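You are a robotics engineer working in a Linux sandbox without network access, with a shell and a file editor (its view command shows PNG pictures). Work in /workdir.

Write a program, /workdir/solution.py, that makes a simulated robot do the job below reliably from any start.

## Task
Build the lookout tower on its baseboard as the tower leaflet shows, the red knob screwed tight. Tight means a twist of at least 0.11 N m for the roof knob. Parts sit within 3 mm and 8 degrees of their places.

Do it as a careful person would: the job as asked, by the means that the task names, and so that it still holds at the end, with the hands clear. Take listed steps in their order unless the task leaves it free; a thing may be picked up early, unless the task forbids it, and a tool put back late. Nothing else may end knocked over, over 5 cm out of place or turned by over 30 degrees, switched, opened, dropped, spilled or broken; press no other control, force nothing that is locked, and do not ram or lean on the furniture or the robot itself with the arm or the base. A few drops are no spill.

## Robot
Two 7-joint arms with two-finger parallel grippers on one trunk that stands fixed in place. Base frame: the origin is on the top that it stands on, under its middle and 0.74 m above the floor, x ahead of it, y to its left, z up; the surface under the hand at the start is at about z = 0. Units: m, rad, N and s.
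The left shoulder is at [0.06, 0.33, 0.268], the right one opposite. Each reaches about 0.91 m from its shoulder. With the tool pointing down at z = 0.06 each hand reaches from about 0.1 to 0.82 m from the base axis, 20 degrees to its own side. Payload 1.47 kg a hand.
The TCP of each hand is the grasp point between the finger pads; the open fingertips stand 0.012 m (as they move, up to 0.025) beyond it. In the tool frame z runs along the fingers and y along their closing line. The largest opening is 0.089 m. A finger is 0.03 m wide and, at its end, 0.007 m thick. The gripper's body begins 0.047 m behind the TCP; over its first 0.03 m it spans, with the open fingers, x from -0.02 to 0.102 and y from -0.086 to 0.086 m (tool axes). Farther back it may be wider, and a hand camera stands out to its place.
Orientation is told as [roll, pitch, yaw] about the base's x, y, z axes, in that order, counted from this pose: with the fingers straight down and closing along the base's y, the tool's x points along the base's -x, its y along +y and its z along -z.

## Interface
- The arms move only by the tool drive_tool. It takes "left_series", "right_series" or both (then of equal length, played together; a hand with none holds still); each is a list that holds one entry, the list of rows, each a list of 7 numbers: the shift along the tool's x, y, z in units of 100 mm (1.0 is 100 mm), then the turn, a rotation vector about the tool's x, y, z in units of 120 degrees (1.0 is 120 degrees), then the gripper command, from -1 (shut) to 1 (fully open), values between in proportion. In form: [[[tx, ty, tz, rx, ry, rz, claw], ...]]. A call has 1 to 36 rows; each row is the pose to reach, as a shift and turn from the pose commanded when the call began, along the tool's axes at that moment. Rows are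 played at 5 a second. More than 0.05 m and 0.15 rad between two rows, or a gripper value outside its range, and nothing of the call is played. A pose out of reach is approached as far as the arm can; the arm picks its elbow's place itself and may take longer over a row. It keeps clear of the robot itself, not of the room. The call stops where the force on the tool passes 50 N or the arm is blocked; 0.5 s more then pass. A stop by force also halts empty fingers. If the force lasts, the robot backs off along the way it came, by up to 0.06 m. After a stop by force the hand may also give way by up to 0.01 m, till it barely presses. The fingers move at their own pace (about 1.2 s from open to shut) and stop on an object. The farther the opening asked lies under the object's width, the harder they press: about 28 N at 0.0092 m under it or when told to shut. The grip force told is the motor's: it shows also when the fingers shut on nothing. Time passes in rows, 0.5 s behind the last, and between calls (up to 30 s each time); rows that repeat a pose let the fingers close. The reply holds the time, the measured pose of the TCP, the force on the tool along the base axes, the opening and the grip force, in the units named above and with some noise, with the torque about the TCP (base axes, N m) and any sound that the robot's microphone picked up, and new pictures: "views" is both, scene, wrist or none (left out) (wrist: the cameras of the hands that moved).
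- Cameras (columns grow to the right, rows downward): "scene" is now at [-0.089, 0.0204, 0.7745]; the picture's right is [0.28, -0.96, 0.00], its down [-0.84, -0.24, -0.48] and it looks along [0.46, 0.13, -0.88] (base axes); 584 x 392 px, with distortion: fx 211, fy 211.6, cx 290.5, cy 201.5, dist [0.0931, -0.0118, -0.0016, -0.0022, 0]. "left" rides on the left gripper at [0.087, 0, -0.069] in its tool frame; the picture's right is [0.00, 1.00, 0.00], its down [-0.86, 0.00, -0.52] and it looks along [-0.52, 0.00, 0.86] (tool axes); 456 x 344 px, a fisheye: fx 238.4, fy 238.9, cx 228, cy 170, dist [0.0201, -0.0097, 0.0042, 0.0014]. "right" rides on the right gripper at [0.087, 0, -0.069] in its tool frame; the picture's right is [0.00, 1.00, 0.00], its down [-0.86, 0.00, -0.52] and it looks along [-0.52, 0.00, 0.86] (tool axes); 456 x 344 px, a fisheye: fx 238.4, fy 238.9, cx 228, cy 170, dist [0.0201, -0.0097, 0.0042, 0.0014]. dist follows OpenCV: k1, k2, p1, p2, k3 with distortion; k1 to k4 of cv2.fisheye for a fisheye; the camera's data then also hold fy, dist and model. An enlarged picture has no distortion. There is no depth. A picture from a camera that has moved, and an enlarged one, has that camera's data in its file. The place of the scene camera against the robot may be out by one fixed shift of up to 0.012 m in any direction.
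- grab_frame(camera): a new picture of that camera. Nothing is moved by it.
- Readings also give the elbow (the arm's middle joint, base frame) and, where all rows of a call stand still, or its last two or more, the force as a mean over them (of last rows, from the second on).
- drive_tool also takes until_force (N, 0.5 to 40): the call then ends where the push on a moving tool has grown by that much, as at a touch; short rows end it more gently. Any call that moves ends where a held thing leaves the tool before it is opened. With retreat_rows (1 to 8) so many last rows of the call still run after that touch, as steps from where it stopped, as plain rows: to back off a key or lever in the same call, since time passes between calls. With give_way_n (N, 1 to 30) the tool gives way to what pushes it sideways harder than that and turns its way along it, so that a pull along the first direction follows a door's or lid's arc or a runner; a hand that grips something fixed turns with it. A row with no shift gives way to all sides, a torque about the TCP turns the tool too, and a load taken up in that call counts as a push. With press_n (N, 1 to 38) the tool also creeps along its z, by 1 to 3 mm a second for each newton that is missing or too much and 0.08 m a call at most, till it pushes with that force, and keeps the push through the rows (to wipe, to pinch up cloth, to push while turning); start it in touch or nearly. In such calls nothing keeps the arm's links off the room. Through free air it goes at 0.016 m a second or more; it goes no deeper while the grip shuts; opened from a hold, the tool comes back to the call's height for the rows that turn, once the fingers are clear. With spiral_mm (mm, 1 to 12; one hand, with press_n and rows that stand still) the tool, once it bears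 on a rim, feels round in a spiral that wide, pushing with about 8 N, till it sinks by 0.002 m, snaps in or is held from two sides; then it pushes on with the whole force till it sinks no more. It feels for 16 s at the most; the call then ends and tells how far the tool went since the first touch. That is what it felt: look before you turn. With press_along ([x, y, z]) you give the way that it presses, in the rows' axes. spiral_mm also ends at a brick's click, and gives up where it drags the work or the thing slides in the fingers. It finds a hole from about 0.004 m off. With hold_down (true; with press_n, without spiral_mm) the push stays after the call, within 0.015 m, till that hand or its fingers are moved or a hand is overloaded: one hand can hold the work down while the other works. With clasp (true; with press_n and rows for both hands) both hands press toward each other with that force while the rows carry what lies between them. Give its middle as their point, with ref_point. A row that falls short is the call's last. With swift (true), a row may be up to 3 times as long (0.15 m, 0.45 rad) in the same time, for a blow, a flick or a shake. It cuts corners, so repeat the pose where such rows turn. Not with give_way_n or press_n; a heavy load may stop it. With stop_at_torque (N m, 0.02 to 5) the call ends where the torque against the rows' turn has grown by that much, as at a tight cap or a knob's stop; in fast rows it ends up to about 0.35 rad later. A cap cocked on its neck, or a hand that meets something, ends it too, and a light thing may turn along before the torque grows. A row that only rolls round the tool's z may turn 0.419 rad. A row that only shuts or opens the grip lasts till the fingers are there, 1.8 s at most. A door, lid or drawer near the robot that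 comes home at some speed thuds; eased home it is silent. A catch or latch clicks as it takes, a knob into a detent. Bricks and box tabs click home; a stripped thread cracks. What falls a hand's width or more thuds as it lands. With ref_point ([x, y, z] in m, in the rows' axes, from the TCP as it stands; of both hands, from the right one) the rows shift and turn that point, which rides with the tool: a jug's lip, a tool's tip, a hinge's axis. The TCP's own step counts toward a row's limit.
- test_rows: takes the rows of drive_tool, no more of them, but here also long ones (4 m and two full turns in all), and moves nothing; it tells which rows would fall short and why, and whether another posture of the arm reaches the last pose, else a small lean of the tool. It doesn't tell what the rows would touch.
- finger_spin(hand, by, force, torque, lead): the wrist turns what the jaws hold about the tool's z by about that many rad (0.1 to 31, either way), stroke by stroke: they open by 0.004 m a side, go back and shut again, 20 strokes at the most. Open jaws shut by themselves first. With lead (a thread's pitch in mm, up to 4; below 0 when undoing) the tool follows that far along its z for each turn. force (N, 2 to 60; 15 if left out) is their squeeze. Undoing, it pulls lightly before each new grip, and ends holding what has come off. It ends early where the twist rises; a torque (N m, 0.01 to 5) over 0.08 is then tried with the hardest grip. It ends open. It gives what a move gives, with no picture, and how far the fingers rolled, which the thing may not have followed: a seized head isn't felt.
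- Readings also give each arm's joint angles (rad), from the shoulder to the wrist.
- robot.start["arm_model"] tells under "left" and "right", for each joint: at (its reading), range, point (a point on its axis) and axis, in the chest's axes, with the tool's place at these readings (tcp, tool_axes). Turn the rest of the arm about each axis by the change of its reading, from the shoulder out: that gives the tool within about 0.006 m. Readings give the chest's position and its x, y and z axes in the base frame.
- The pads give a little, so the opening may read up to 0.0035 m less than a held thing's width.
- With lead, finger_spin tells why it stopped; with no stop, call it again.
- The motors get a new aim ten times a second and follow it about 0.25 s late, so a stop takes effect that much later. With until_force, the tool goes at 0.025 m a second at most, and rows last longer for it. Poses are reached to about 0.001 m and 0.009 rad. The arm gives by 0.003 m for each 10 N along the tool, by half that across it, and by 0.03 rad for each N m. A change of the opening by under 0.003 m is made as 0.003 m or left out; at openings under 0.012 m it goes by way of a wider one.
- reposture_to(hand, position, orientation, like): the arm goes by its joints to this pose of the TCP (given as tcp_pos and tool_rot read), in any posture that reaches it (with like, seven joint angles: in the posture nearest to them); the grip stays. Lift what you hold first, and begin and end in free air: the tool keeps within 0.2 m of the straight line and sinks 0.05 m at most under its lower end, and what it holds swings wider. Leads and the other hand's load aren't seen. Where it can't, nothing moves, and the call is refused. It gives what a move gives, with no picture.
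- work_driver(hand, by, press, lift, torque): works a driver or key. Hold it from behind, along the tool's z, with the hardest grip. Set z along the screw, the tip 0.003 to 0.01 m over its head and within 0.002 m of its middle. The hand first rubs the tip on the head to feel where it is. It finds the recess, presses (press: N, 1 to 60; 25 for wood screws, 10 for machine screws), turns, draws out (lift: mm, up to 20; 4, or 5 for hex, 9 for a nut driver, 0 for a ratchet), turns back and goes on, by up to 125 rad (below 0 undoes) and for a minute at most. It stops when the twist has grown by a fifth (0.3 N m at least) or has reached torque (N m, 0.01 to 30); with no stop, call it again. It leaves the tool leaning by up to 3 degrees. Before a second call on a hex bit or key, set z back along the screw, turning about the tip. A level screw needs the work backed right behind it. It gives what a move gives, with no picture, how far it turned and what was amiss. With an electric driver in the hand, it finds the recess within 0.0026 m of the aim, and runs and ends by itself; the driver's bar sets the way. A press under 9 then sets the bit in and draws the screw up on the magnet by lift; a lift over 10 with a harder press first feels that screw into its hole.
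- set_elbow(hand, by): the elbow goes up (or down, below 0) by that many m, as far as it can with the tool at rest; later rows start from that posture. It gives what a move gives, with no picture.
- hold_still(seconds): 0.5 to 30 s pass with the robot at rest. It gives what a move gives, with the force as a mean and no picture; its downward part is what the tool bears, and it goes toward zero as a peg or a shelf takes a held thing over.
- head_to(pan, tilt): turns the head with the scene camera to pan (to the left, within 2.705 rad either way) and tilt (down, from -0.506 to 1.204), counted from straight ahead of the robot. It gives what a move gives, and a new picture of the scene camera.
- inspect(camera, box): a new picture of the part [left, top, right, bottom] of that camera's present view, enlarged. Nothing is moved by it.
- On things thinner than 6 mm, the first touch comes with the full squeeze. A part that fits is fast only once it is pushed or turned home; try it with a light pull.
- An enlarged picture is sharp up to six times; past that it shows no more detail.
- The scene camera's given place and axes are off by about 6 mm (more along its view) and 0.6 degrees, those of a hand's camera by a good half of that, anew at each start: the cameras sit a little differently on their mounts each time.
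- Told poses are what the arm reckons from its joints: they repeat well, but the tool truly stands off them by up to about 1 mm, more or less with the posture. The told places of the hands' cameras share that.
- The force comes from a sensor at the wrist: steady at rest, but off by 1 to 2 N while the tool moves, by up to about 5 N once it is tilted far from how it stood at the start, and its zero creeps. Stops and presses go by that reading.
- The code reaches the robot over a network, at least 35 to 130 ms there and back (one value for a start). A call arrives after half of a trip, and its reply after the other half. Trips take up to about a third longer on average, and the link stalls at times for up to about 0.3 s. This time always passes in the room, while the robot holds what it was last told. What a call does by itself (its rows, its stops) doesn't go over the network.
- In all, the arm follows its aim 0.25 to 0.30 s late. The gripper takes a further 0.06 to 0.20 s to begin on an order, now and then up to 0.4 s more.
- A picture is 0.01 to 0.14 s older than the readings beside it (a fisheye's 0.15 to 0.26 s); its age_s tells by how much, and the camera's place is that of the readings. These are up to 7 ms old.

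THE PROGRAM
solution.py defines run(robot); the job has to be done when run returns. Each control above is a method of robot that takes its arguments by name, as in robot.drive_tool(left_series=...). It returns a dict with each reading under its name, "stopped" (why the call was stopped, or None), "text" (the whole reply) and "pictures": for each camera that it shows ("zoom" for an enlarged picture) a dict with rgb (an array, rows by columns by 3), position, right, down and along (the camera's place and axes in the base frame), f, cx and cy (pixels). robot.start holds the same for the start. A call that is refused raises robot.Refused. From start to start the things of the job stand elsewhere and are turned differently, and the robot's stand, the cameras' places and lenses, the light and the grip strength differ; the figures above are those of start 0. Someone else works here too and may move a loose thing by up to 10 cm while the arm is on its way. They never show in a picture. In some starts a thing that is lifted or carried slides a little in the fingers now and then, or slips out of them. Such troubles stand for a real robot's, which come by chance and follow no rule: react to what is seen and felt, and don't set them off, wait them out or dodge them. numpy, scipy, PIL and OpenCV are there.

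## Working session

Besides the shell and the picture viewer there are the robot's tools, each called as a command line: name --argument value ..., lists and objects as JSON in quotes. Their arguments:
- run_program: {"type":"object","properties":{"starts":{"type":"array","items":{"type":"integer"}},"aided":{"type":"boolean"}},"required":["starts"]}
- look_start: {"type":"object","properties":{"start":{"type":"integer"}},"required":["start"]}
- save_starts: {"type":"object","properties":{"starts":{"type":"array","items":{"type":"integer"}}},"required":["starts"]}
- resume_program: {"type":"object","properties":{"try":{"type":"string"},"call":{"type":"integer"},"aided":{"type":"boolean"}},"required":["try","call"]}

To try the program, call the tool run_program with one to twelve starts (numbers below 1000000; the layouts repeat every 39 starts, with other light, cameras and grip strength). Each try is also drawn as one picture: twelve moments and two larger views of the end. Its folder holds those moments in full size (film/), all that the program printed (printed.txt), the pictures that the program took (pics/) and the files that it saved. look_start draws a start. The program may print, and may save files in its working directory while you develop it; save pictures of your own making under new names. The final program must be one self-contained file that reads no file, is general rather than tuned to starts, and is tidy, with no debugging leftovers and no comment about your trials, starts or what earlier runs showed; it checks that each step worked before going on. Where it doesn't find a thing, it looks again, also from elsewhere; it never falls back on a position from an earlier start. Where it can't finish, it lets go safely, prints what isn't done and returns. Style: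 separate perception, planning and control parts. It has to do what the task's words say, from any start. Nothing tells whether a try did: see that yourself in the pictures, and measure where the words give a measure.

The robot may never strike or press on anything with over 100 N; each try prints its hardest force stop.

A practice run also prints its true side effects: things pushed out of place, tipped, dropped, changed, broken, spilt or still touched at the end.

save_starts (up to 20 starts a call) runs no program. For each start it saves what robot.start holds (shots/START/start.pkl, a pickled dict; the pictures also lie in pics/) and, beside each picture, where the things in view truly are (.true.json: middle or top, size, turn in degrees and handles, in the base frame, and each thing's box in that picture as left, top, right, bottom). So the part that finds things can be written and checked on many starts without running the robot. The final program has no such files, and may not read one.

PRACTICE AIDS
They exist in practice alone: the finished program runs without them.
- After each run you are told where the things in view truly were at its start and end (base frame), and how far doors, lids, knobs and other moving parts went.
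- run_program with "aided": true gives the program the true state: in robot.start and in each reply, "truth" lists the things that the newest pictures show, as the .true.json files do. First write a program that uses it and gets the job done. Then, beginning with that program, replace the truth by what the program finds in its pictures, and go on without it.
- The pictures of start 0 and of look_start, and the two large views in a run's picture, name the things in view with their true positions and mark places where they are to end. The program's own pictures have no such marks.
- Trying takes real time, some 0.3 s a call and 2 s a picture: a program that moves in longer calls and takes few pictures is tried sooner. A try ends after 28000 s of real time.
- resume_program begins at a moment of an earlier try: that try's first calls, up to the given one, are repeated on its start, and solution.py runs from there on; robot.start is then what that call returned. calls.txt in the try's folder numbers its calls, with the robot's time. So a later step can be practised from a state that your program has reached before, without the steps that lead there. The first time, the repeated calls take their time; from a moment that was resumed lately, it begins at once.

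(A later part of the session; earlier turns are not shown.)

run_program --starts '[15,23,24,27,28,31,36,39,41,44,59,77]'

```text
start 15: the program ran to its end; ended at 1050 s after 482 calls; force stops 0; side effects: none; picture: runs/023_start15/film.png
truly, at the start (base frame, m): tower baseboard middle [0.321, -0.074, 0.018], turned -180.0 degrees; tower leg middle [0.219, 0.375, 0.067], turned -95.0 degrees; tower leg middle [0.214, 0.313, 0.067], turned -95.0 degrees; tower leg middle [0.208, 0.251, 0.067], turned -95.0 degrees; tower leg middle [0.203, 0.19, 0.067], turned -95.0 degrees; brace frame middle [0.355, 0.319, 0.022], turned -95.0 degrees; tower platform middle [0.212, -0.362, 0.061], turned 77.0 degrees; lookout room middle [0.176, -0.495, 0.031], turned 89.0 degrees; tower roof middle [0.368, -0.274, 0.027], turned 160.0 degrees; toy ladder middle [0.292, 0.234, 0.077], turned -152.0 degrees; roof knob middle [0.463, -0.438, 0.012], turned 22.0 degrees; steamer leaflet middle [0.604, 0.185, 0.133], turned -90.0 degrees; tower leaflet middle [0.58, -0.299, 0.133], turned -91.0 degrees; lookout board middle [0.284, -0.382, 0.005], turned -95.0 degrees; trestle board middle [0.301, 0.274, 0.009], turned -95.0 degrees
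truly, at the end (base frame, m): tower baseboard middle [0.321, -0.074, 0.018], turned -180.0 degrees; tower leg middle [0.285, -0.053, 0.079], turned -133.0 degrees; tower leg middle [0.286, -0.125, 0.079], turned -125.0 degrees; tower leg middle [0.358, -0.125, 0.079], turned 112.0 degrees; tower leg middle [0.357, -0.053, 0.079], turned -25.0 degrees; brace frame middle [0.321, -0.089, 0.074], turned 180.0 degrees; tower platform middle [0.321, -0.089, 0.178], turned 0.0 degrees; lookout room middle [0.321, -0.088, 0.16], turned 0.0 degrees; tower roof middle [0.321, -0.088, 0.2], turned -90.0 degrees; toy ladder middle [0.322, -0.021, 0.089], turned 0.0 degrees; roof knob middle [0.321, -0.089, 0.234], turned -27.0 degrees; long notched log middle [0.372, -0.749, 0.145], turned -91.0 degrees; short rough log middle [0.172, -0.75, 0.137], turned -92.0 degrees; long rough log middle [0.218, -0.77, 0.137], turned -91.0 degrees; shortest rough log middle [0.125, -0.74, 0.137], turned -90.0 degrees; mitre lock knob middle [0.017, -0.72, 0.187], turned to -0.0 degrees (shut 0.0, open 120.0)
truly, parts that move: mitre gauge head turns from 0 (shut) to 60 (open) degrees: -0 at the start, -0 to -0 on the way, -0 at the end; mitre lock knob turns from 0 (shut) to 120 (open) degrees: -0 at the start, -0 to -0 on the way, -0 at the end
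leg 4: the leg slipped out of the fingers
The tower is built.
calls 482 pics 115 cpu 96

start 23: the program ran to its end; ended at 1328 s after 600 calls; force stops 0; side effects: none; picture: runs/023_start23/film.png
truly, at the start (base frame, m): tower baseboard middle [0.311, 0.177, 0.018], turned 179.0 degrees; tower leg middle [0.247, 0.611, 0.067], turned -89.0 degrees; tower leg middle [0.248, 0.549, 0.067], turned -89.0 degrees; tower leg middle [0.249, 0.487, 0.067], turned -89.0 degrees; tower leg middle [0.25, 0.425, 0.067], turned -89.0 degrees; brace frame middle [0.388, 0.57, 0.022], turned -89.0 degrees; tower platform middle [0.392, -0.262, 0.061], turned 97.0 degrees; lookout room middle [0.231, -0.153, 0.031], turned 9.0 degrees; tower roof middle [0.346, -0.122, 0.027], turned -114.0 degrees; toy ladder middle [0.472, 0.459, 0.077], turned -75.0 degrees; roof knob middle [0.225, -0.307, 0.021], turned -44.0 degrees; tower leaflet middle [0.604, -0.075, 0.133], turned -90.0 degrees; lookout board middle [0.316, -0.151, 0.005], turned -73.0 degrees; trestle board middle [0.339, 0.52, 0.009], turned -89.0 degrees
truly, at the end (base frame, m): tower baseboard middle [0.311, 0.177, 0.018], turned 179.0 degrees; tower leg middle [0.347, 0.197, 0.079], turned -15.0 degrees; tower leg middle [0.275, 0.126, 0.079], turned -20.0 degrees; tower leg middle [0.275, 0.198, 0.079], turned -175.0 degrees; tower leg middle [0.347, 0.126, 0.079], turned -94.0 degrees; brace frame middle [0.311, 0.162, 0.074], turned -91.0 degrees; tower platform middle [0.311, 0.162, 0.178], turned -180.0 degrees; lookout room middle [0.311, 0.162, 0.16], turned -90.0 degrees; tower roof middle [0.311, 0.162, 0.2], turned -90.0 degrees; toy ladder middle [0.312, 0.23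, 0.089], turned 179.0 degrees; roof knob middle [0.311, 0.162, 0.234], turned -48.0 degrees; long rough log middle [0.218, -0.57, 0.137], turned -91.0 degrees; long notched log middle [0.372, -0.549, 0.145], turned -91.0 degrees; short rough log middle [0.172, -0.55, 0.137], turned -92.0 degrees; longest rough log middle [0.305, -0.6, 0.137], turned -89.0 degrees; long notched log middle [0.407, -0.55, 0.145], turned -91.0 degrees
leg 3: the leg slipped out of the fingers
leg 3: the leg slipped out of the fingers
leg 3: the leg slipped out of the fingers
ladder: the ladder slipped out of the fingers
The tower is built.
calls 600 pics 147 cpu 137

start 24: the program ran to its end; ended at 1001 s after 456 calls; force stops 0; side effects: none; picture: runs/023_start24/film.png
truly, at the start (base frame, m): tower baseboard middle [0.293, 0.047, 0.018], turned 126.0 degrees; tower leg middle [0.201, 0.474, 0.067], turned -75.0 degrees; tower leg middle [0.217, 0.414, 0.067], turned -75.0 degrees; tower leg middle [0.233, 0.355, 0.067], turned -75.0 degrees; tower leg middle [0.25, 0.295, 0.067], turned -75.0 degrees; brace frame middle [0.347, 0.47, 0.022], turned -75.0 degrees; tower platform middle [0.205, -0.161, 0.061], turned 88.0 degrees; lookout room middle [0.255, -0.362, 0.031], turned -165.0 degrees; tower roof middle [0.364, -0.155, 0.027], turned 18.0 degrees; toy ladder middle [0.33, 0.343, 0.077], turned -173.0 degrees; roof knob middle [0.333, -0.306, 0.021], turned 128.0 degrees; steamer leaflet middle [0.604, 0.285, 0.133], turned -90.0 degrees; tower leaflet middle [0.578, -0.18, 0.133], turned -95.0 degrees; trestle board middle [0.312, 0.408, 0.009], turned -75.0 degrees; lookout board middle [0.284, -0.256, 0.005], turned -97.0 degrees
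truly, at the end (base frame, m): tower baseboard middle [0.291, 0.046, 0.018], turned 124.0 degrees; tower leg middle [0.329, 0.029, 0.079], turned -166.0 degrees; tower leg middle [0.229, 0.047, 0.079], turned -54.0 degrees; tower leg middle [0.27, -0.012, 0.079], turned -76.0 degrees; tower leg middle [0.288, 0.088, 0.079], turned 142.0 degrees; brace frame middle [0.279, 0.038, 0.074], turned 124.0 degrees; tower platform middle [0.279, 0.038, 0.178], turned -55.0 degrees; lookout room middle [0.278, 0.038, 0.16], turned 125.0 degrees; tower roof middle [0.279, 0.038, 0.2], turned 35.0 degrees; toy ladder middle [0.335, 0.077, 0.089], turned 125.0 degrees; roof knob middle [0.279, 0.038, 0.234], turned -81.0 degrees; long notched log middle [0.372, -0.649, 0.145], turned -91.0 degrees; short rough log middle [0.172, -0.65, 0.137], turned -92.0 degrees; long rough log middle [0.218, -0.67, 0.137], turned -91.0 degrees; shortest rough log middle [0.125, -0.64, 0.137], turned -90.0 degrees; long notched log middle [0.407, -0.65, 0.145], turned -91.0 degrees
lookout room: something has been moved
The tower is built.
calls 456 pics 109 cpu 93

start 27: the program ran to its end; ended at 980 s after 469 calls; force stops 0; side effects: none; picture: runs/023_start27/film.png
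truly, at the start (base frame, m): tower baseboard middle [0.252, 0.079, 0.018], turned 95.0 degrees; tower leg middle [0.212, 0.439, 0.067], turned -98.0 degrees; tower leg middle [0.203, 0.378, 0.067], turned -98.0 degrees; tower leg middle [0.195, 0.317, 0.067], turned -98.0 degrees; tower leg middle [0.186, 0.255, 0.067], turned -98.0 degrees; brace frame middle [0.344, 0.378, 0.022], turned -98.0 degrees; tower platform middle [0.25, -0.185, 0.061], turned 80.0 degrees; lookout room middle [0.356, -0.343, 0.031], turned -34.0 degrees; tower roof middle [0.238, -0.387, 0.027], turned 48.0 degrees; toy ladder middle [0.313, 0.461, 0.077], turned -21.0 degrees; roof knob middle [0.444, -0.131, 0.012], turned 37.0 degrees; tower leaflet middle [0.581, -0.196, 0.133], turned -86.0 degrees; steamer leaflet middle [0.604, 0.285, 0.133], turned -90.0 degrees; lookout board middle [0.301, -0.272, 0.005], turned -95.0 degrees; trestle board middle [0.288, 0.335, 0.009], turned -98.0 degrees
truly, at the end (base frame, m): tower baseboard middle [0.252, 0.079, 0.018], turned 95.0 degrees; tower leg middle [0.328, 0.39, 0.037], turned -109.0 degrees; tower leg middle [0.276, 0.044, 0.079], turned -95.0 degrees; tower leg middle [0.198, 0.11, 0.079], turned -69.0 degrees; tower leg middle [0.27, 0.117, 0.079], turned -48.0 degrees; brace frame middle [0.344, 0.378, 0.022], turned -98.0 degrees; tower platform middle [0.25, -0.185, 0.061], turned 80.0 degrees; lookout room middle [0.356, -0.343, 0.031], turned -34.0 degrees; tower roof middle [0.238, -0.387, 0.027], turned 48.0 degrees; toy ladder middle [0.313, 0.461, 0.077], turned -21.0 degrees; roof knob middle [0.444, -0.131, 0.012], turned 37.0 degrees; long notched log middle [0.372, -0.649, 0.145], turned -91.0 degrees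; short rough log middle [0.172, -0.65, 0.137], turned -92.0 degrees; long rough log middle [0.218, -0.67, 0.137], turned -91.0 degrees; shortest rough log middle [0.125, -0.64, 0.137], turned -90.0 degrees; long notched log middle [0.407, -0.65, 0.145], turned -91.0 degrees
truly, parts that move: mitre lock knob turns from 0 (shut) to 120 (open) degrees: -0 at the start, -0 to -0 on the way, -0 at the end
leg 1: the leg slipped out of the fingers
leg 4: the leg is not where it was
leg 4: the leg is not where it was
leg 4: the leg is not where it was
leg 4: the leg is not where it was
leg 4: the leg slipped out of the fingers
leg 4: the leg is not where it was
leg 4: the leg is not where it was
leg 4: the leg is not where it was
leg 4: the leg is not where it was
leg 4: the leg is not where it was
leg 4: the leg is not where it was
leg 4: the fingers met something over the brace frame
Giving up: the leg 4 could not be fitted
Not done: leg 4, brace frame, platform, lookout room, roof, knob, ladder
calls 469 pics 126 cpu 288

start 28: the program ran to its end; ended at 566 s after 301 calls; force stops 0; side effects: none; picture: runs/023_start28/film.png
truly, at the start (base frame, m): tower baseboard middle [0.29, 0.122, 0.018], turned 143.0 degrees; tower leg middle [0.205, 0.503, 0.067], turned -91.0 degrees; tower leg middle [0.204, 0.441, 0.067], turned -91.0 degrees; tower leg middle [0.204, 0.379, 0.067], turned -91.0 degrees; tower leg middle [0.203, 0.317, 0.067], turned -91.0 degrees; brace frame middle [0.345, 0.458, 0.022], turned -91.0 degrees; tower platform middle [0.182, -0.096, 0.061], turned -127.0 degrees; lookout room middle [0.219, -0.242, 0.031], turned -86.0 degrees; tower roof middle [0.427, -0.185, 0.027], turned -32.0 degrees; toy ladder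 middle [0.367, 0.368, 0.077], turned -33.0 degrees; roof knob middle [0.347, -0.244, 0.021], turned -72.0 degrees; tower leaflet middle [0.604, -0.125, 0.133], turned -90.0 degrees; trestle board middle [0.294, 0.409, 0.009], turned -91.0 degrees; lookout board middle [0.33, -0.172, 0.005], turned -81.0 degrees
truly, at the end (base frame, m): tower baseboard middle [0.29, 0.122, 0.018], turned 143.0 degrees; tower leg middle [0.064, 0.449, 0.01], turned 9.0 degrees; tower leg middle [0.332, 0.117, 0.079], turned -58.0 degrees; tower leg middle [0.274, 0.16, 0.079], turned 130.0 degrees; tower leg middle [0.231, 0.103, 0.079], turned -132.0 degrees; brace frame middle [0.345, 0.458, 0.022], turned -91.0 degrees; tower platform middle [0.182, -0.096, 0.061], turned -127.0 degrees; lookout room middle [0.219, -0.242, 0.031], turned -86.0 degrees; tower roof middle [0.427, -0.185, 0.027], turned -32.0 degrees; toy ladder middle [0.367, 0.368, 0.077], turned -33.0 degrees; roof knob middle [0.347, -0.244, 0.021], turned -72.0 degrees; long rough log middle [0.218, -0.62, 0.137], turned -91.0 degrees; long notched log middle [0.372, -0.599, 0.145], turned -91.0 degrees; short rough log middle [0.172, -0.6, 0.137], turned -92.0 degrees; longest rough log middle [0.305, -0.65, 0.137], turned -89.0 degrees; shortest rough log middle [0.125, -0.59, 0.137], turned -90.0 degrees
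leg 1: the leg slipped out of the fingers
leg 4: no way to take the leg
leg 4: no way to take the leg
leg 4: no way to take the leg
leg 4: no way to take the leg
leg 4: no way to take the leg
leg 4: no way to take the leg
leg 4: no way to take the leg
leg 4: no way to take the leg
leg 4: no way to take the leg
leg 4: no way to take the leg
leg 4: no way to take the leg
leg 4: no way to take the leg
Giving up: the leg 4 could not be fitted
Not done: leg 4, brace frame, platform, lookout room, roof, knob, ladder
calls 301 pics 86 cpu 127

start 31: the program ran to its end; ended at 925 s after 423 calls; force stops 0; side effects: none; picture: runs/023_start31/film.png
truly, at the start (base frame, m): tower baseboard middle [0.328, -0.021, 0.018], turned -2.0 degrees; tower leg middle [0.251, 0.395, 0.067], turned -100.0 degrees; tower leg middle [0.24, 0.334, 0.067], turned -100.0 degrees; tower leg middle [0.23, 0.273, 0.067], turned -100.0 degrees; tower leg middle [0.219, 0.212, 0.067], turned -100.0 degrees; brace frame middle [0.381, 0.329, 0.022], turned -100.0 degrees; tower platform middle [0.24, -0.275, 0.061], turned -26.0 degrees; lookout room middle [0.31, -0.445, 0.031], turned -166.0 degrees; tower roof middle [0.42, -0.242, 0.027], turned -178.0 degrees; toy ladder middle [0.43, 0.19, 0.077], turned 79.0 degrees; roof knob middle [0.336, -0.37, 0.021], turned -130.0 degrees; long notched log middle [0.372, -0.749, 0.145], turned -90.0 degrees; long notched log middle [0.407, -0.75, 0.145], turned -91.0 degrees; long rough log middle [0.218, -0.77, 0.137], turned -91.0 degrees; longest rough log middle [0.305, -0.8, 0.137], turned -89.0 degrees; short rough log middle [0.172, -0.75, 0.137], turned -91.0 degrees
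truly, at the end (base frame, m): tower baseboard middle [0.328, -0.021, 0.018], turned -2.0 degrees; tower leg middle [0.291, -0.041, 0.079], turned 68.0 degrees; tower leg middle [0.365, 0.029, 0.079], turned 177.0 degrees; tower leg middle [0.293, 0.031, 0.079], turned 176.0 degrees; tower leg middle [0.363, -0.043, 0.079], turned -93.0 degrees; brace frame middle [0.328, -0.006, 0.074], turned -2.0 degrees; tower platform middle [0.328, -0.006, 0.178], turned -92.0 degrees; lookout room middle [0.328, -0.006, 0.16], turned 178.0 degrees; tower roof middle [0.328, -0.006, 0.2], turned 88.0 degrees; toy ladder middle [0.325, -0.073, 0.089], turned -2.0 degrees; roof knob middle [0.328, -0.006, 0.234], turned 158.0 degrees; long notched log middle [0.372, -0.749, 0.145], turned -90.0 degrees; short rough log middle [0.172, -0.75, 0.137], turned -91.0 degrees; long rough log middle [0.218, -0.77, 0.137], turned -91.0 degrees; shortest rough log middle [0.125, -0.74, 0.137], turned -90.0 degrees; mitre lock knob middle [0.017, -0.72, 0.187], turned to -0.0 degrees (shut 0.0, open 120.0)
truly, parts that move: mitre lock knob turns from 0 (shut) to 120 (open) degrees: -0 at the start, -0 to -0 on the way, -0 at the end
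The tower is built.
calls 423 pics 99 cpu 88

start 36: the program ran to its end; ended at 1013 s after 469 calls; force stops 0; side effects: none; picture: runs/023_start36/film.png
truly, at the start (base frame, m): tower baseboard middle [0.306, 0.104, 0.018], turned 131.0 degrees; tower leg middle [0.237, 0.483, 0.067], turned -90.0 degrees; tower leg middle [0.237, 0.421, 0.067], turned -90.0 degrees; tower leg middle [0.237, 0.359, 0.067], turned -90.0 degrees; tower leg middle [0.237, 0.297, 0.067], turned -90.0 degrees; brace frame middle [0.377, 0.441, 0.022], turned -90.0 degrees; tower platform middle [0.178, -0.173, 0.061], turned -130.0 degrees; lookout room middle [0.233, -0.328, 0.031], turned -67.0 degrees; tower roof middle [0.393, -0.127, 0.027], turned 86.0 degrees; toy ladder middle [0.464, 0.353, 0.077], turned -96.0 degrees; roof knob middle [0.435, -0.206, 0.021], turned 122.0 degrees; tower leaflet middle [0.604, -0.175, 0.133], turned -90.0 degrees; steamer leaflet middle [0.604, 0.285, 0.133], turned -90.0 degrees; lookout board middle [0.316, -0.22, 0.005], turned -79.0 degrees; trestle board middle [0.327, 0.39, 0.009], turned -90.0 degrees
truly, at the end (base frame, m): tower baseboard middle [0.306, 0.105, 0.018], turned 130.0 degrees; tower leg middle [0.345, 0.091, 0.079], turned -177.0 degrees; tower leg middle [0.298, 0.145, 0.079], turned -164.0 degrees; tower leg middle [0.291, 0.044, 0.079], turned 153.0 degrees; tower leg middle [0.244, 0.099, 0.079], turned 136.0 degrees; brace frame middle [0.295, 0.095, 0.074], turned 130.0 degrees; tower platform middle [0.295, 0.095, 0.178], turned -49.0 degrees; lookout room middle [0.295, 0.095, 0.16], turned -49.0 degrees; tower roof middle [0.295, 0.094, 0.2], turned 131.0 degrees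; toy ladder middle [0.346, 0.139, 0.089], turned 130.0 degrees; roof knob middle [0.295, 0.095, 0.234], turned 90.0 degrees; long notched log middle [0.372, -0.649, 0.145], turned -91.0 degrees; short rough log middle [0.172, -0.65, 0.137], turned -92.0 degrees; long rough log middle [0.218, -0.67, 0.137], turned -91.0 degrees; shortest rough log middle [0.125, -0.64, 0.137], turned -90.0 degrees; long notched log middle [0.407, -0.65, 0.145], turned -91.0 degrees
truly, parts that move: mitre lock knob turns from 0 (shut) to 120 (open) degrees: -0 at the start, -0 to -0 on the way, -0 at the end; mitre gauge head turns from 0 (shut) to 60 (open) degrees: -0 at the start, -0 to -0 on the way, -0 at the end
roof: something has been moved
The tower is built.
calls 469 pics 111 cpu 85

start 39: the program ran to its end; ended at 1029 s after 453 calls; force stops 0; side effects: none; picture: runs/023_start39/film.png
truly, at the start (base frame, m): tower baseboard middle [0.347, 0.149, 0.018], turned 90.0 degrees; tower leg middle [0.239, 0.595, 0.067], turned -99.0 degrees; tower leg middle [0.229, 0.534, 0.067], turned -99.0 degrees; tower leg middle [0.22, 0.473, 0.067], turned -99.0 degrees; tower leg middle [0.211, 0.412, 0.067], turned -99.0 degrees; brace frame middle [0.371, 0.532, 0.022], turned -99.0 degrees; tower platform middle [0.181, -0.165, 0.061], turned -178.0 degrees; lookout room middle [0.309, -0.27, 0.031], turned 26.0 degrees; tower roof middle [0.408, -0.113, 0.027], turned -15.0 degrees; toy ladder middle [0.5, 0.423, 0.051], turned -98.0 degrees; roof knob middle [0.231, -0.266, 0.021], turned 78.0 degrees; tower leaflet middle [0.604, -0.075, 0.133], turned -90.0 degrees; trestle board middle [0.314, 0.49, 0.009], turned -99.0 degrees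; lookout board middle [0.32, -0.181, 0.005], turned -76.0 degrees
truly, at the end (base frame, m): tower baseboard middle [0.35, 0.15, 0.018], turned 87.0 degrees; tower leg middle [0.369, 0.114, 0.079], turned -25.0 degrees; tower leg middle [0.372, 0.185, 0.079], turned -113.0 degrees; tower leg middle [0.3, 0.188, 0.079], turned 104.0 degrees; tower leg middle [0.297, 0.116, 0.079], turned 149.0 degrees; brace frame middle [0.335, 0.151, 0.074], turned 177.0 degrees; tower platform middle [0.335, 0.151, 0.178], turned -2.0 degrees; lookout room middle [0.335, 0.151, 0.16], turned 88.0 degrees; tower roof middle [0.335, 0.151, 0.2], turned 87.0 degrees; toy ladder middle [0.402, 0.148, 0.089], turned 88.0 degrees; roof knob middle [0.335, 0.151, 0.234], turned -62.0 degrees; long rough log middle [0.218, -0.57, 0.137], turned -91.0 degrees; long notched log middle [0.372, -0.549, 0.145], turned -91.0 degrees; short rough log middle [0.172, -0.55, 0.137], turned -92.0 degrees; longest rough log middle [0.305, -0.6, 0.137], turned -89.0 degrees; long notched log middle [0.407, -0.55, 0.145], turned -91.0 degrees
truly, parts that move: mitre gauge head turns from 0 (shut) to 60 (open) degrees: -0 at the start, -0 to -0 on the way, -0 at the end
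The tower is built.
calls 453 pics 107 cpu 110

start 41: the program ran to its end; ended at 1095 s after 467 calls; force stops 0; side effects: none; picture: runs/023_start41/film.png
truly, at the start (base frame, m): tower baseboard middle [0.256, -0.04, 0.018], turned -6.0 degrees; tower leg middle [0.203, 0.381, 0.067], turned -82.0 degrees; tower leg middle [0.212, 0.319, 0.067], turned -82.0 degrees; tower leg middle [0.221, 0.258, 0.067], turned -82.0 degrees; tower leg middle [0.23, 0.197, 0.067], turned -82.0 degrees; brace frame middle [0.348, 0.359, 0.022], turned -82.0 degrees; tower platform middle [0.254, -0.323, 0.061], turned -92.0 degrees; lookout room middle [0.222, -0.486, 0.031], turned 179.0 degrees; tower roof middle [0.43, -0.348, 0.027], turned -119.0 degrees; toy ladder middle [0.409, 0.241, 0.077], turned 26.0 degrees; roof knob middle [0.19, -0.415, 0.021], turned 38.0 degrees; tower leaflet middle [0.604, -0.275, 0.133], turned -90.0 degrees; lookout board middle [0.316, -0.38, 0.005], turned -92.0 degrees; long notched log middle [0.477, -0.751, 0.145], turned -90.0 degrees; long notched log middle [0.442, -0.75, 0.145], turned -90.0 degrees; steamer leaflet middle [0.604, 0.185, 0.133], turned -90.0 degrees
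truly, at the end (base frame, m): tower baseboard middle [0.256, -0.04, 0.018], turned -6.0 degrees; tower leg middle [0.226, 0.014, 0.079], turned -93.0 degrees; tower leg middle [0.297, 0.007, 0.079], turned -11.0 degrees; tower leg middle [0.29, -0.064, 0.079], turned -22.0 degrees; tower leg middle [0.218, -0.057, 0.079], turned -66.0 degrees; brace frame middle [0.258, -0.025, 0.074], turned -6.0 degrees; tower platform middle [0.258, -0.025, 0.178], turned 84.0 degrees; lookout room middle [0.257, -0.025, 0.16], turned 174.0 degrees; tower roof middle [0.257, -0.025, 0.2], turned 174.0 degrees; toy ladder middle [0.251, -0.092, 0.089], turned 174.0 degrees; roof knob middle [0.258, -0.025, 0.234], turned -136.0 degrees; long notched log middle [0.372, -0.749, 0.145], turned -91.0 degrees; short rough log middle [0.172, -0.75, 0.137], turned -92.0 degrees; long rough log middle [0.218, -0.77, 0.137], turned -91.0 degrees; shortest rough log middle [0.125, -0.74, 0.137], turned -90.0 degrees; mitre lock knob middle [0.017, -0.72, 0.187], turned to 0.0 degrees (shut 0.0, open 120.0)
truly, parts that move: mitre lock knob turns from 0 (shut) to 120 (open) degrees: 0 at the start, 0 to 0 on the way, 0 at the end; mitre gauge head turns from 0 (shut) to 60 (open) degrees: 0 at the start, 0 to 0 on the way, 0 at the end
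knob: the knob is not where it was
The tower is built.
calls 467 pics 111 cpu 243

start 44: the program ran to its end; ended at 956 s after 422 calls; force stops 0; side effects: none; picture: runs/023_start44/film.png
truly, at the start (base frame, m): tower baseboard middle [0.265, -0.077, 0.018], turned 178.0 degrees; tower leg middle [0.213, 0.384, 0.067], turned -82.0 degrees; tower leg middle [0.221, 0.322, 0.067], turned -82.0 degrees; tower leg middle [0.229, 0.261, 0.067], turned -82.0 degrees; tower leg middle [0.237, 0.199, 0.067], turned -82.0 degrees; brace frame middle [0.357, 0.359, 0.022], turned -82.0 degrees; tower platform middle [0.232, -0.261, 0.061], turned 45.0 degrees; lookout room middle [0.207, -0.436, 0.031], turned -73.0 degrees; tower roof middle [0.399, -0.315, 0.027], turned 72.0 degrees; toy ladder middle [0.417, 0.278, 0.077], turned -150.0 degrees; roof knob middle [0.394, -0.231, 0.021], turned 41.0 degrees; tower leaflet middle [0.59, -0.285, 0.133], turned -92.0 degrees; steamer leaflet middle [0.604, 0.185, 0.133], turned -90.0 degrees; lookout board middle [0.325, -0.319, 0.005], turned -91.0 degrees; trestle board middle [0.314, 0.303, 0.009], turned -82.0 degrees
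truly, at the end (base frame, m): tower baseboard middle [0.265, -0.077, 0.018], turned 178.0 degrees; tower leg middle [0.228, -0.127, 0.079], turned -106.0 degrees; tower leg middle [0.3, -0.129, 0.079], turned -81.0 degrees; tower leg middle [0.23, -0.055, 0.079], turned -81.0 degrees; tower leg middle [0.302, -0.057, 0.079], turned -57.0 degrees; brace frame middle [0.265, -0.092, 0.074], turned 178.0 degrees; tower platform middle [0.265, -0.092, 0.178], turned -1.0 degrees; lookout room middle [0.265, -0.092, 0.16], turned -91.0 degrees; tower roof middle [0.265, -0.091, 0.2], turned 179.0 degrees; toy ladder middle [0.267, -0.024, 0.089], turned 179.0 degrees; roof knob middle [0.265, -0.092, 0.234], turned -46.0 degrees; long notched log middle [0.372, -0.749, 0.145], turned -91.0 degrees; short rough log middle [0.172, -0.75, 0.137], turned -92.0 degrees; long rough log middle [0.218, -0.77, 0.137], turned -91.0 degrees; shortest rough log middle [0.125, -0.74, 0.137], turned -90.0 degrees; mitre lock knob middle [0.017, -0.72, 0.187], turned to -0.0 degrees (shut 0.0, open 120.0)
truly, parts that move: mitre lock knob turns from 0 (shut) to 120 (open) degrees: -0 at the start, -0 to -0 on the way, -0 at the end; mitre gauge head turns from 0 (shut) to 60 (open) degrees: -0 at the start, -0 to -0 on the way, -0 at the end
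The tower is built.
calls 422 pics 99 cpu 94

start 59: the program ran to its end; ended at 992 s after 438 calls; force stops 0; side effects: none; picture: runs/023_start59/film.png
truly, at the start (base frame, m): tower baseboard middle [0.259, 0.04, 0.018], turned 56.0 degrees; tower leg middle [0.219, 0.512, 0.067], turned -81.0 degrees; tower leg middle [0.228, 0.45, 0.067], turned -81.0 degrees; tower leg middle [0.238, 0.389, 0.067], turned -81.0 degrees; tower leg middle [0.247, 0.328, 0.067], turned -81.0 degrees; brace frame middle [0.364, 0.491, 0.022], turned -81.0 degrees; tower platform middle [0.199, -0.184, 0.061], turned -160.0 degrees; lookout room middle [0.436, -0.337, 0.031], turned -37.0 degrees; tower roof middle [0.441, -0.139, 0.027], turned 173.0 degrees; toy ladder middle [0.28, 0.375, 0.077], turned 87.0 degrees; roof knob middle [0.343, -0.327, 0.021], turned -116.0 degrees; tower leaflet middle [0.604, -0.125, 0.133], turned -90.0 degrees; lookout board middle [0.327, -0.243, 0.005], turned -93.0 degrees; steamer leaflet middle [0.604, 0.335, 0.133], turned -90.0 degrees; trestle board middle [0.322, 0.434, 0.009], turned -81.0 degrees
truly, at the end (base frame, m): tower baseboard middle [0.259, 0.04, 0.018], turned 56.0 degrees; tower leg middle [0.257, -0.002, 0.079], turned 78.0 degrees; tower leg middle [0.296, 0.058, 0.079], turned -55.0 degrees; tower leg middle [0.197, 0.038, 0.079], turned 126.0 degrees; tower leg middle [0.236, 0.098, 0.079], turned -31.0 degrees; brace frame middle [0.246, 0.048, 0.074], turned 146.0 degrees; tower platform middle [0.246, 0.048, 0.178], turned 146.0 degrees; lookout room middle [0.247, 0.048, 0.16], turned -124.0 degrees; tower roof middle [0.247, 0.048, 0.2], turned 56.0 degrees; toy ladder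 middle [0.303, 0.011, 0.089], turned 57.0 degrees; roof knob middle [0.246, 0.048, 0.234], turned -63.0 degrees; long rough log middle [0.218, -0.62, 0.137], turned -91.0 degrees; long notched log middle [0.372, -0.599, 0.145], turned -91.0 degrees; short rough log middle [0.172, -0.6, 0.137], turned -92.0 degrees; longest rough log middle [0.305, -0.65, 0.137], turned -89.0 degrees; shortest rough log middle [0.125, -0.59, 0.137], turned -90.0 degrees
truly, parts that move: mitre gauge head turns from 0 (shut) to 60 (open) degrees: -0 at the start, -0 to -0 on the way, -0 at the end; mitre lock knob turns from 0 (shut) to 120 (open) degrees: -0 at the start, -0 to -0 on the way, -0 at the end
lookout room: the fingers met something over the lookout room
The tower is built.
calls 438 pics 104 cpu 91

start 77: the program ran to its end; ended at 1019 s after 451 calls; force stops 0; side effects: none; picture: runs/023_start77/film.png
truly, at the start (base frame, m): tower baseboard middle [0.317, 0.087, 0.018], turned -86.0 degrees; tower leg middle [0.188, 0.529, 0.067], turned -83.0 degrees; tower leg middle [0.195, 0.467, 0.067], turned -83.0 degrees; tower leg middle [0.202, 0.405, 0.067], turned -83.0 degrees; tower leg middle [0.21, 0.344, 0.067], turned -83.0 degrees; brace frame middle [0.332, 0.502, 0.022], turned -83.0 degrees; tower platform middle [0.261, -0.095, 0.061], turned 20.0 degrees; lookout room middle [0.428, -0.187, 0.031], turned 122.0 degrees; tower roof middle [0.426, -0.076, 0.027], turned 93.0 degrees; toy ladder middle [0.349, 0.339, 0.077], turned 28.0 degrees; roof knob middle [0.223, -0.287, 0.021], turned 52.0 degrees; tower leaflet middle [0.604, -0.125, 0.133], turned -90.0 degrees; lookout board middle [0.334, -0.192, 0.005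], turned -95.0 degrees; steamer leaflet middle [0.604, 0.335, 0.133], turned -90.0 degrees; trestle board middle [0.288, 0.447, 0.009], turned -83.0 degrees
truly, at the end (base frame, m): tower baseboard middle [0.317, 0.087, 0.018], turned -86.0 degrees; tower leg middle [0.293, 0.121, 0.079], turned 110.0 degrees; tower leg middle [0.298, 0.049, 0.079], turned -131.0 degrees; tower leg middle [0.37, 0.054, 0.079], turned -99.0 degrees; tower leg middle [0.365, 0.126, 0.079], turned -24.0 degrees; brace frame middle [0.332, 0.088, 0.074], turned -86.0 degrees; tower platform middle [0.332, 0.088, 0.178], turned -86.0 degrees; lookout room middle [0.332, 0.088, 0.16], turned -86.0 degrees; tower roof middle [0.332, 0.087, 0.2], turned -86.0 degrees; toy ladder middle [0.263, 0.083, 0.089], turned -86.0 degrees; roof knob middle [0.332, 0.088, 0.234], turned -83.0 degrees; long rough log middle [0.218, -0.62, 0.137], turned -91.0 degrees; long notched log middle [0.372, -0.599, 0.145], turned -91.0 degrees; short rough log middle [0.172, -0.6, 0.137], turned -92.0 degrees; longest rough log middle [0.305, -0.65, 0.137], turned -89.0 degrees; shortest rough log middle [0.125, -0.59, 0.137], turned -90.0 degrees
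truly, parts that move: mitre lock knob turns from 0 (shut) to 120 (open) degrees: -0 at the start, -0 to -0 on the way, -0 at the end; mitre gauge head turns from 0 (shut) to 60 (open) degrees: -0 at the start, -0 to -0 on the way, -0 at the end
The tower is built.
calls 451 pics 107 cpu 123
```

```bash
cd /workdir; cat dev/show.sh dev/v_at.py dev/t_at.py; grep -v '^    ' runs/023_start27/log.txt | grep -v 'around\|tower \[' | cut -c1-200 | sed -n 15,140p
```

```text
#!/bin/bash
# show.sh run from to : log lines between two call numbers
awk -v a=$2 -v b=$3 '{ if (match($0,/^ *[.#][0-9]+/)) { s=substr($0,RSTART,RLENGTH); gsub(/[^0-9]/,"",s); n=s+0 } if (n>=a && n<=b) print }' /workdir/runs/$1/log.txt | grep -v '   err' | sed -e 's/, /,/g' -e "s/'until_force'/uf/" | cut -c1-${4:-230}
exec(open('/workdir/dev/load.py').read())
import re
def view_at(R,call):
    """index of the view taken by call number `call`"""
    lines=open(R.path+'/calls.txt').read().split('\n')
    k=-1
    for l in lines:
        m=re.match(r'\s*(\d+)',l)
        if m and 'inspect' in l:
            k+=1
            if int(m.group(1))>=call: return k
def pic(R,k,raw=False):
    r,v=replay(R,k)
    items=[] if raw else [(t.part.shape,t.place) for t in R.world.parts]
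    if r['load'] and not raw: items.append((PARTS[r['load'][0]].shape,r['tool']@r['load'][1]))
    return draw(v,items,label=f'{os.path.basename(R.path)} v{k}')
if __name__=='__main__':
    ims=[]
    for a in sys.argv[1:]:
        name,*calls=a.split(':'); R=Run('/workdir/runs/'+name)
        for c in calls: ims.append(pic(R,view_at(R,int(c.rstrip('r'))),c.endswith('r')))
    sheet(ims,min(3,len(ims)))
"""t_at.py run:call ... : plans the rest of the job from the world as it was believed at that call"""
import sys; ARGS=sys.argv[1:]
exec(open('/workdir/dev/t_seq.py').read().split("if __name__")[0]); exec(open('/workdir/dev/v_at.py').read().split("if __name__")[0].split('\n',1)[1]); exec(open('/workdir/dev/why.py').read())
def world_at(name,call):
    path='/workdir/runs/'+name; start=pickle.load(open(path+'/start.pkl','rb'))
    R=type('R',(),dict(path=path)); r=pickle.load(open(path+'/v%03d.pkl'%view_at(R,call),'rb'))
    ts=[Thing(PARTS[n],P) for n,P in r['parts']]
    steamer=max((t for t in ts if t.part is LEAFLET),key=lambda t:t.place[1,3])
    w=World(start,round((steamer.place[1,3]+0.365)/0.05)*0.05)
    w.leaflets=[t for t in ts if t.part is LEAFLET]; w.boards=[t for t in ts if t.part in (LOOKOUT_BOARD,TRESTLE_BOARD)]
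    w.parts=[t for t in ts if t.part in (BASEBOARD,*KIT)]; assemble(w)
    return w
if __name__=='__main__':
    for a in ARGS:
        name,call=a.split(':'); w=world_at(name,int(call)); print('wall',w.wall)
        simulate(w,a,True,w.tower.steps_left)
#66 transfer leg 1 leg at [0.211 0.439 0.067] tilt 0 left 15deg/42/0.4>15deg/42/0.0
#72 follow leg [-0.32,-0.14,0.] 0.77
#75 follow leg [-0.68,-0.72,0.01] 0.81
#77 width 0.0136 0.014
#80 load 0.92 [-0.17,-0.12,-0.34] [-0.05,0.39,0.01]
#81 TROUBLE leg 1 the leg slipped out of the fingers
#91 find leg 0 False
#100 find leg 0 False
#100 review [0.28,0.04,0.02] ['leg']
#109 find leg 0.52 (array([0.2659, 0.3895, 0.0141]), np.float64(86.49915106658511))
#109 review [0.29,0.38,0.02] ['leg']
#109 hunt ['leg']
#121 find leg 0.64 (array([0.2653, 0.3894, 0.0392]), np.float64(98.66756120747854))
#130 transfer leg 1 leg at [0.203 0.378 0.067] tilt 0 left 30deg/42/0.2>30deg/42/0.6
#135 follow leg [0.1,0.37,0.] 0.86
#138 follow leg [-0.73,-0.45,0.01] 0.85
#140 width 0.0139 0.014
#143 load 0.95 [-0.79,0.01,-0.62] [-0.03,0.54,0.02]
#151 load 0.97 [0.31,-0.13,0.19] [-0.03,-0.07,0.02]
#154 load 0.98 [-0.31,0.07,-0.02] [-0.03,0.12,0.02]
#156 short leg 1 0.2 [0.09,-0.26]
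#160 seat leg 1 [0.17,-0.03,-0.01] 0.2 0.97
#160 transfer leg 2 leg at [0.186 0.255 0.067] tilt 0 left 30deg/42/0.2>30deg/42/0.1
#165 follow leg [0.58,-0.,0.] 0.82
#168 follow leg [-0.59,0.94,0.01] 0.84
#170 width 0.0139 0.014
#173 load 0.98 [-0.52,0.18,-0.5] [-0.18,0.55,0.11]
#181 load 0.96 [0.05,-0.2,-0.14] [0.01,-0.05,-0.01]
#184 load 0.97 [-0.14,-0.25,-0.13] [0.02,0.08,-0.01]
#186 short leg 2 0.3 [-0.44,0.5]
#190 seat leg 2 [0.12,0.21,0.05] 0.2 0.97
#190 transfer leg 3 leg at [0.194 0.316 0.067] tilt 0 left 30deg/42/0.3>30deg/42/0.1
#195 follow leg [0.7,0.26,0.] 0.84
#198 follow leg [-1.21,0.29,0.01] 0.84
#200 width 0.0139 0.014
#203 load 0.96 [-0.65,-0.07,-0.56] [-0.01,0.57,0.]
#211 load 0.97 [0.11,-0.07,-0.22] [-0.02,-0.,0.01]
#214 load 0.97 [-0.17,0.08,-0.02] [0.,-0.07,-0.]
#216 short leg 3 0.4 [-0.01,-0.47]
#220 seat leg 3 [0.16,0.05,0.12] 0.2 0.95
#220 transfer leg 4 leg at [0.319 0.376 0.032] tilt 96 left 16deg/21/1.3>90deg/32/1.5 REST[0.42 0.06]
#225 follow leg [1.32,-0.47,0.] 0.69
#228 follow leg [-1.33,1.26,0.] 0.47
#228 TROUBLE leg 4 the leg is not where it was
#239 review [0.26,0.39,0.02] []
#239 transfer leg 4 leg at [0.321 0.377 0.032] tilt 96 left 6deg/38/1.5>0deg/48/0.0 REST[0.39 0.09]
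#244 follow leg [-0.37,-0.09,0.] 0.64
#247 follow leg [0.31,0.44,0.01] 0.39
#247 TROUBLE leg 4 the leg is not where it was
#258 review [0.27,0.39,0.02] []
#258 transfer leg 4 leg at [0.321 0.378 0.031] tilt 100 left 25deg/25/2.1>75deg/42/0.6 REST[0.42 0.14]
#263 follow leg [1.07,0.98,-0.] 0.64
#266 follow leg [1.7,0.31,-0.01] 0.58
#266 TROUBLE leg 4 the leg is not where it was
#277 review [0.27,0.39,0.02] []
#277 transfer leg 4 leg at [0.321 0.377 0.032] tilt 97 left 7deg/38/2.3>0deg/48/0.0 REST[0.39 0.09]
#282 follow leg [-0.38,0.04,-0.] 0.52
#282 TROUBLE leg 4 the leg is not where it was
#292 review [0.27,0.39,0.02] []
#292 transfer leg 4 leg at [0.32  0.373 0.038] tilt 90 right 15deg/21/1.2>0deg/42/0.0 REST[0.39 0.09]
#299 follow leg [1.02,-0.3,-0.] 0.66
#302 follow leg [-0.98,0.62,0.] 0.72
#304 width 0.0136 0.014
#305 TROUBLE leg 4 the leg slipped out of the fingers
#317 seat leg 3 [0.06,0.04,-0.1] 0.2 0.9
#317 seat leg 2 [0.,0.42,-0.08] 0.3 0.86
#317 seat leg 1 [-0.05,-0.25,-0.07] 0.2 0.92
#317 find leg 0 False
#328 find leg 0.56 (array([0.2758, 0.4029, 0.019 ]), np.float64(95.60084195802578))
#328 review [0.26,0.39,0.02] []
#337 review [0.34,0.36,0.02] []
#346 TROUBLE leg 4 the leg is not where it was
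#355 find leg 0.54 (array([0.2735, 0.3998, 0.0234]), np.float64(89.77772728911192))
#355 review [0.33,0.38,0.02] []
#364 transfer leg 4 leg at [0.326 0.378 0.025] tilt 92 left 15deg/32/4.1>15deg/42/0.0 REST[0.39 0.09]
#369 follow leg [-0.33,5.61,0.] 0.53
#369 TROUBLE leg 4 the leg is not where it was
#379 review [0.27,0.4,0.02] []
#379 transfer leg 4 leg at [0.324 0.38  0.026] tilt 90 left 34deg/21/4.6>60deg/42/0.3 REST[ 0.14 -0.08]
#384 follow leg [-5.12,5.8,0.] 0.61
#384 TROUBLE leg 4 the leg is not where it was
#394 review [0.27,0.4,0.02] []
#394 transfer leg 4 leg at [0.324 0.38  0.027] tilt 90 left 33deg/25/5.3>15deg/42/0.0 REST[0.39 0.09]
#399 follow leg [0.61,2.47,0.] 0.71
#402 follow leg [-4.85,-2.61,0.] 0.52
#402 TROUBLE leg 4 the leg is not where it was
#413 review [0.27,0.4,0.02] []
#413 transfer leg 4 leg at [0.324 0.381 0.026] tilt 91 left 1deg/21/6.3>0deg/42/0.0 REST[0.39 0.01]
#418 follow leg [-5.47,4.94,0.] 0.75
#418 TROUBLE leg 4 the leg is not where it was
#428 find leg 0.68 (array([0.2716, 0.4029, 0.0191]), np.float64(91.93167641634831))
#428 review [0.27,0.4,0.02] []
#437 transfer leg 4 leg at [0.325 0.39  0.023] tilt 92 right 22deg/21/3.3>75deg/42/0.8 REST[ 0.36 -0.06]
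#444 follow leg [-5.83,-1.03,0.] 0.74
#444 TROUBLE leg 4 the leg is not where it was
#456 review [0.27,0.41,0.02] []
#456 transfer leg 4 brace frame at [0.344 0.377 0.023] tilt 0 left 0deg/35/2.9>0deg/52/0.2 REST[0.42 0.06]
#461 follow brace frame [-0.14,0.04,0.] 0.88
#464 follow brace frame [0.77,0.31,0.02] 0.87
#466 TROUBLE leg 4 the fingers met something over the brace frame
```

View /workdir/runs/023_start27/film.png

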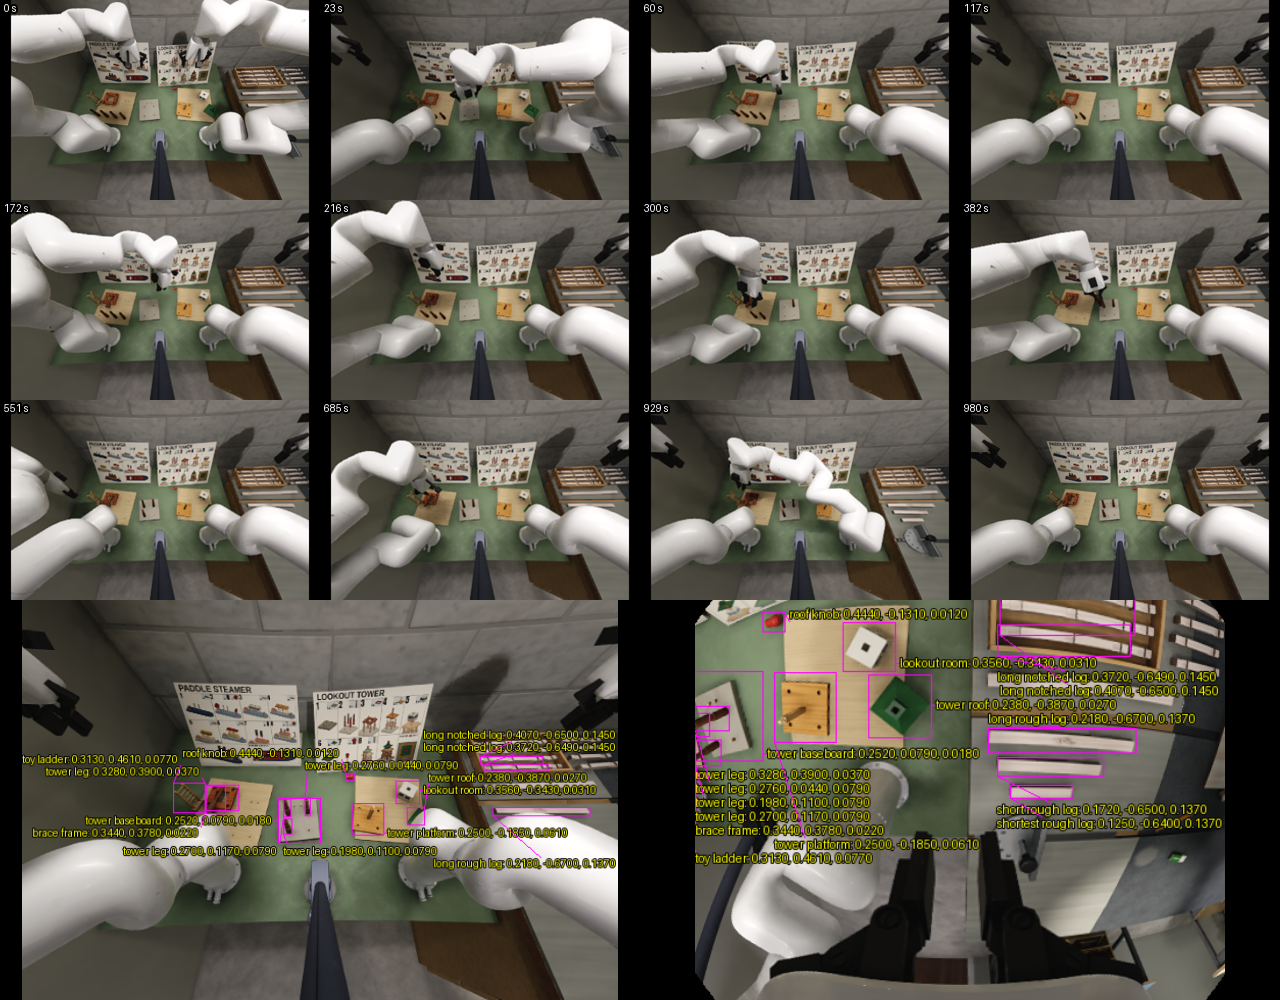

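```bash
cd /workdir; python3 dev/v_at.py 023_start27:124r:124:127r:127:225:228:302:431r:444
```

```text
(no output)
```

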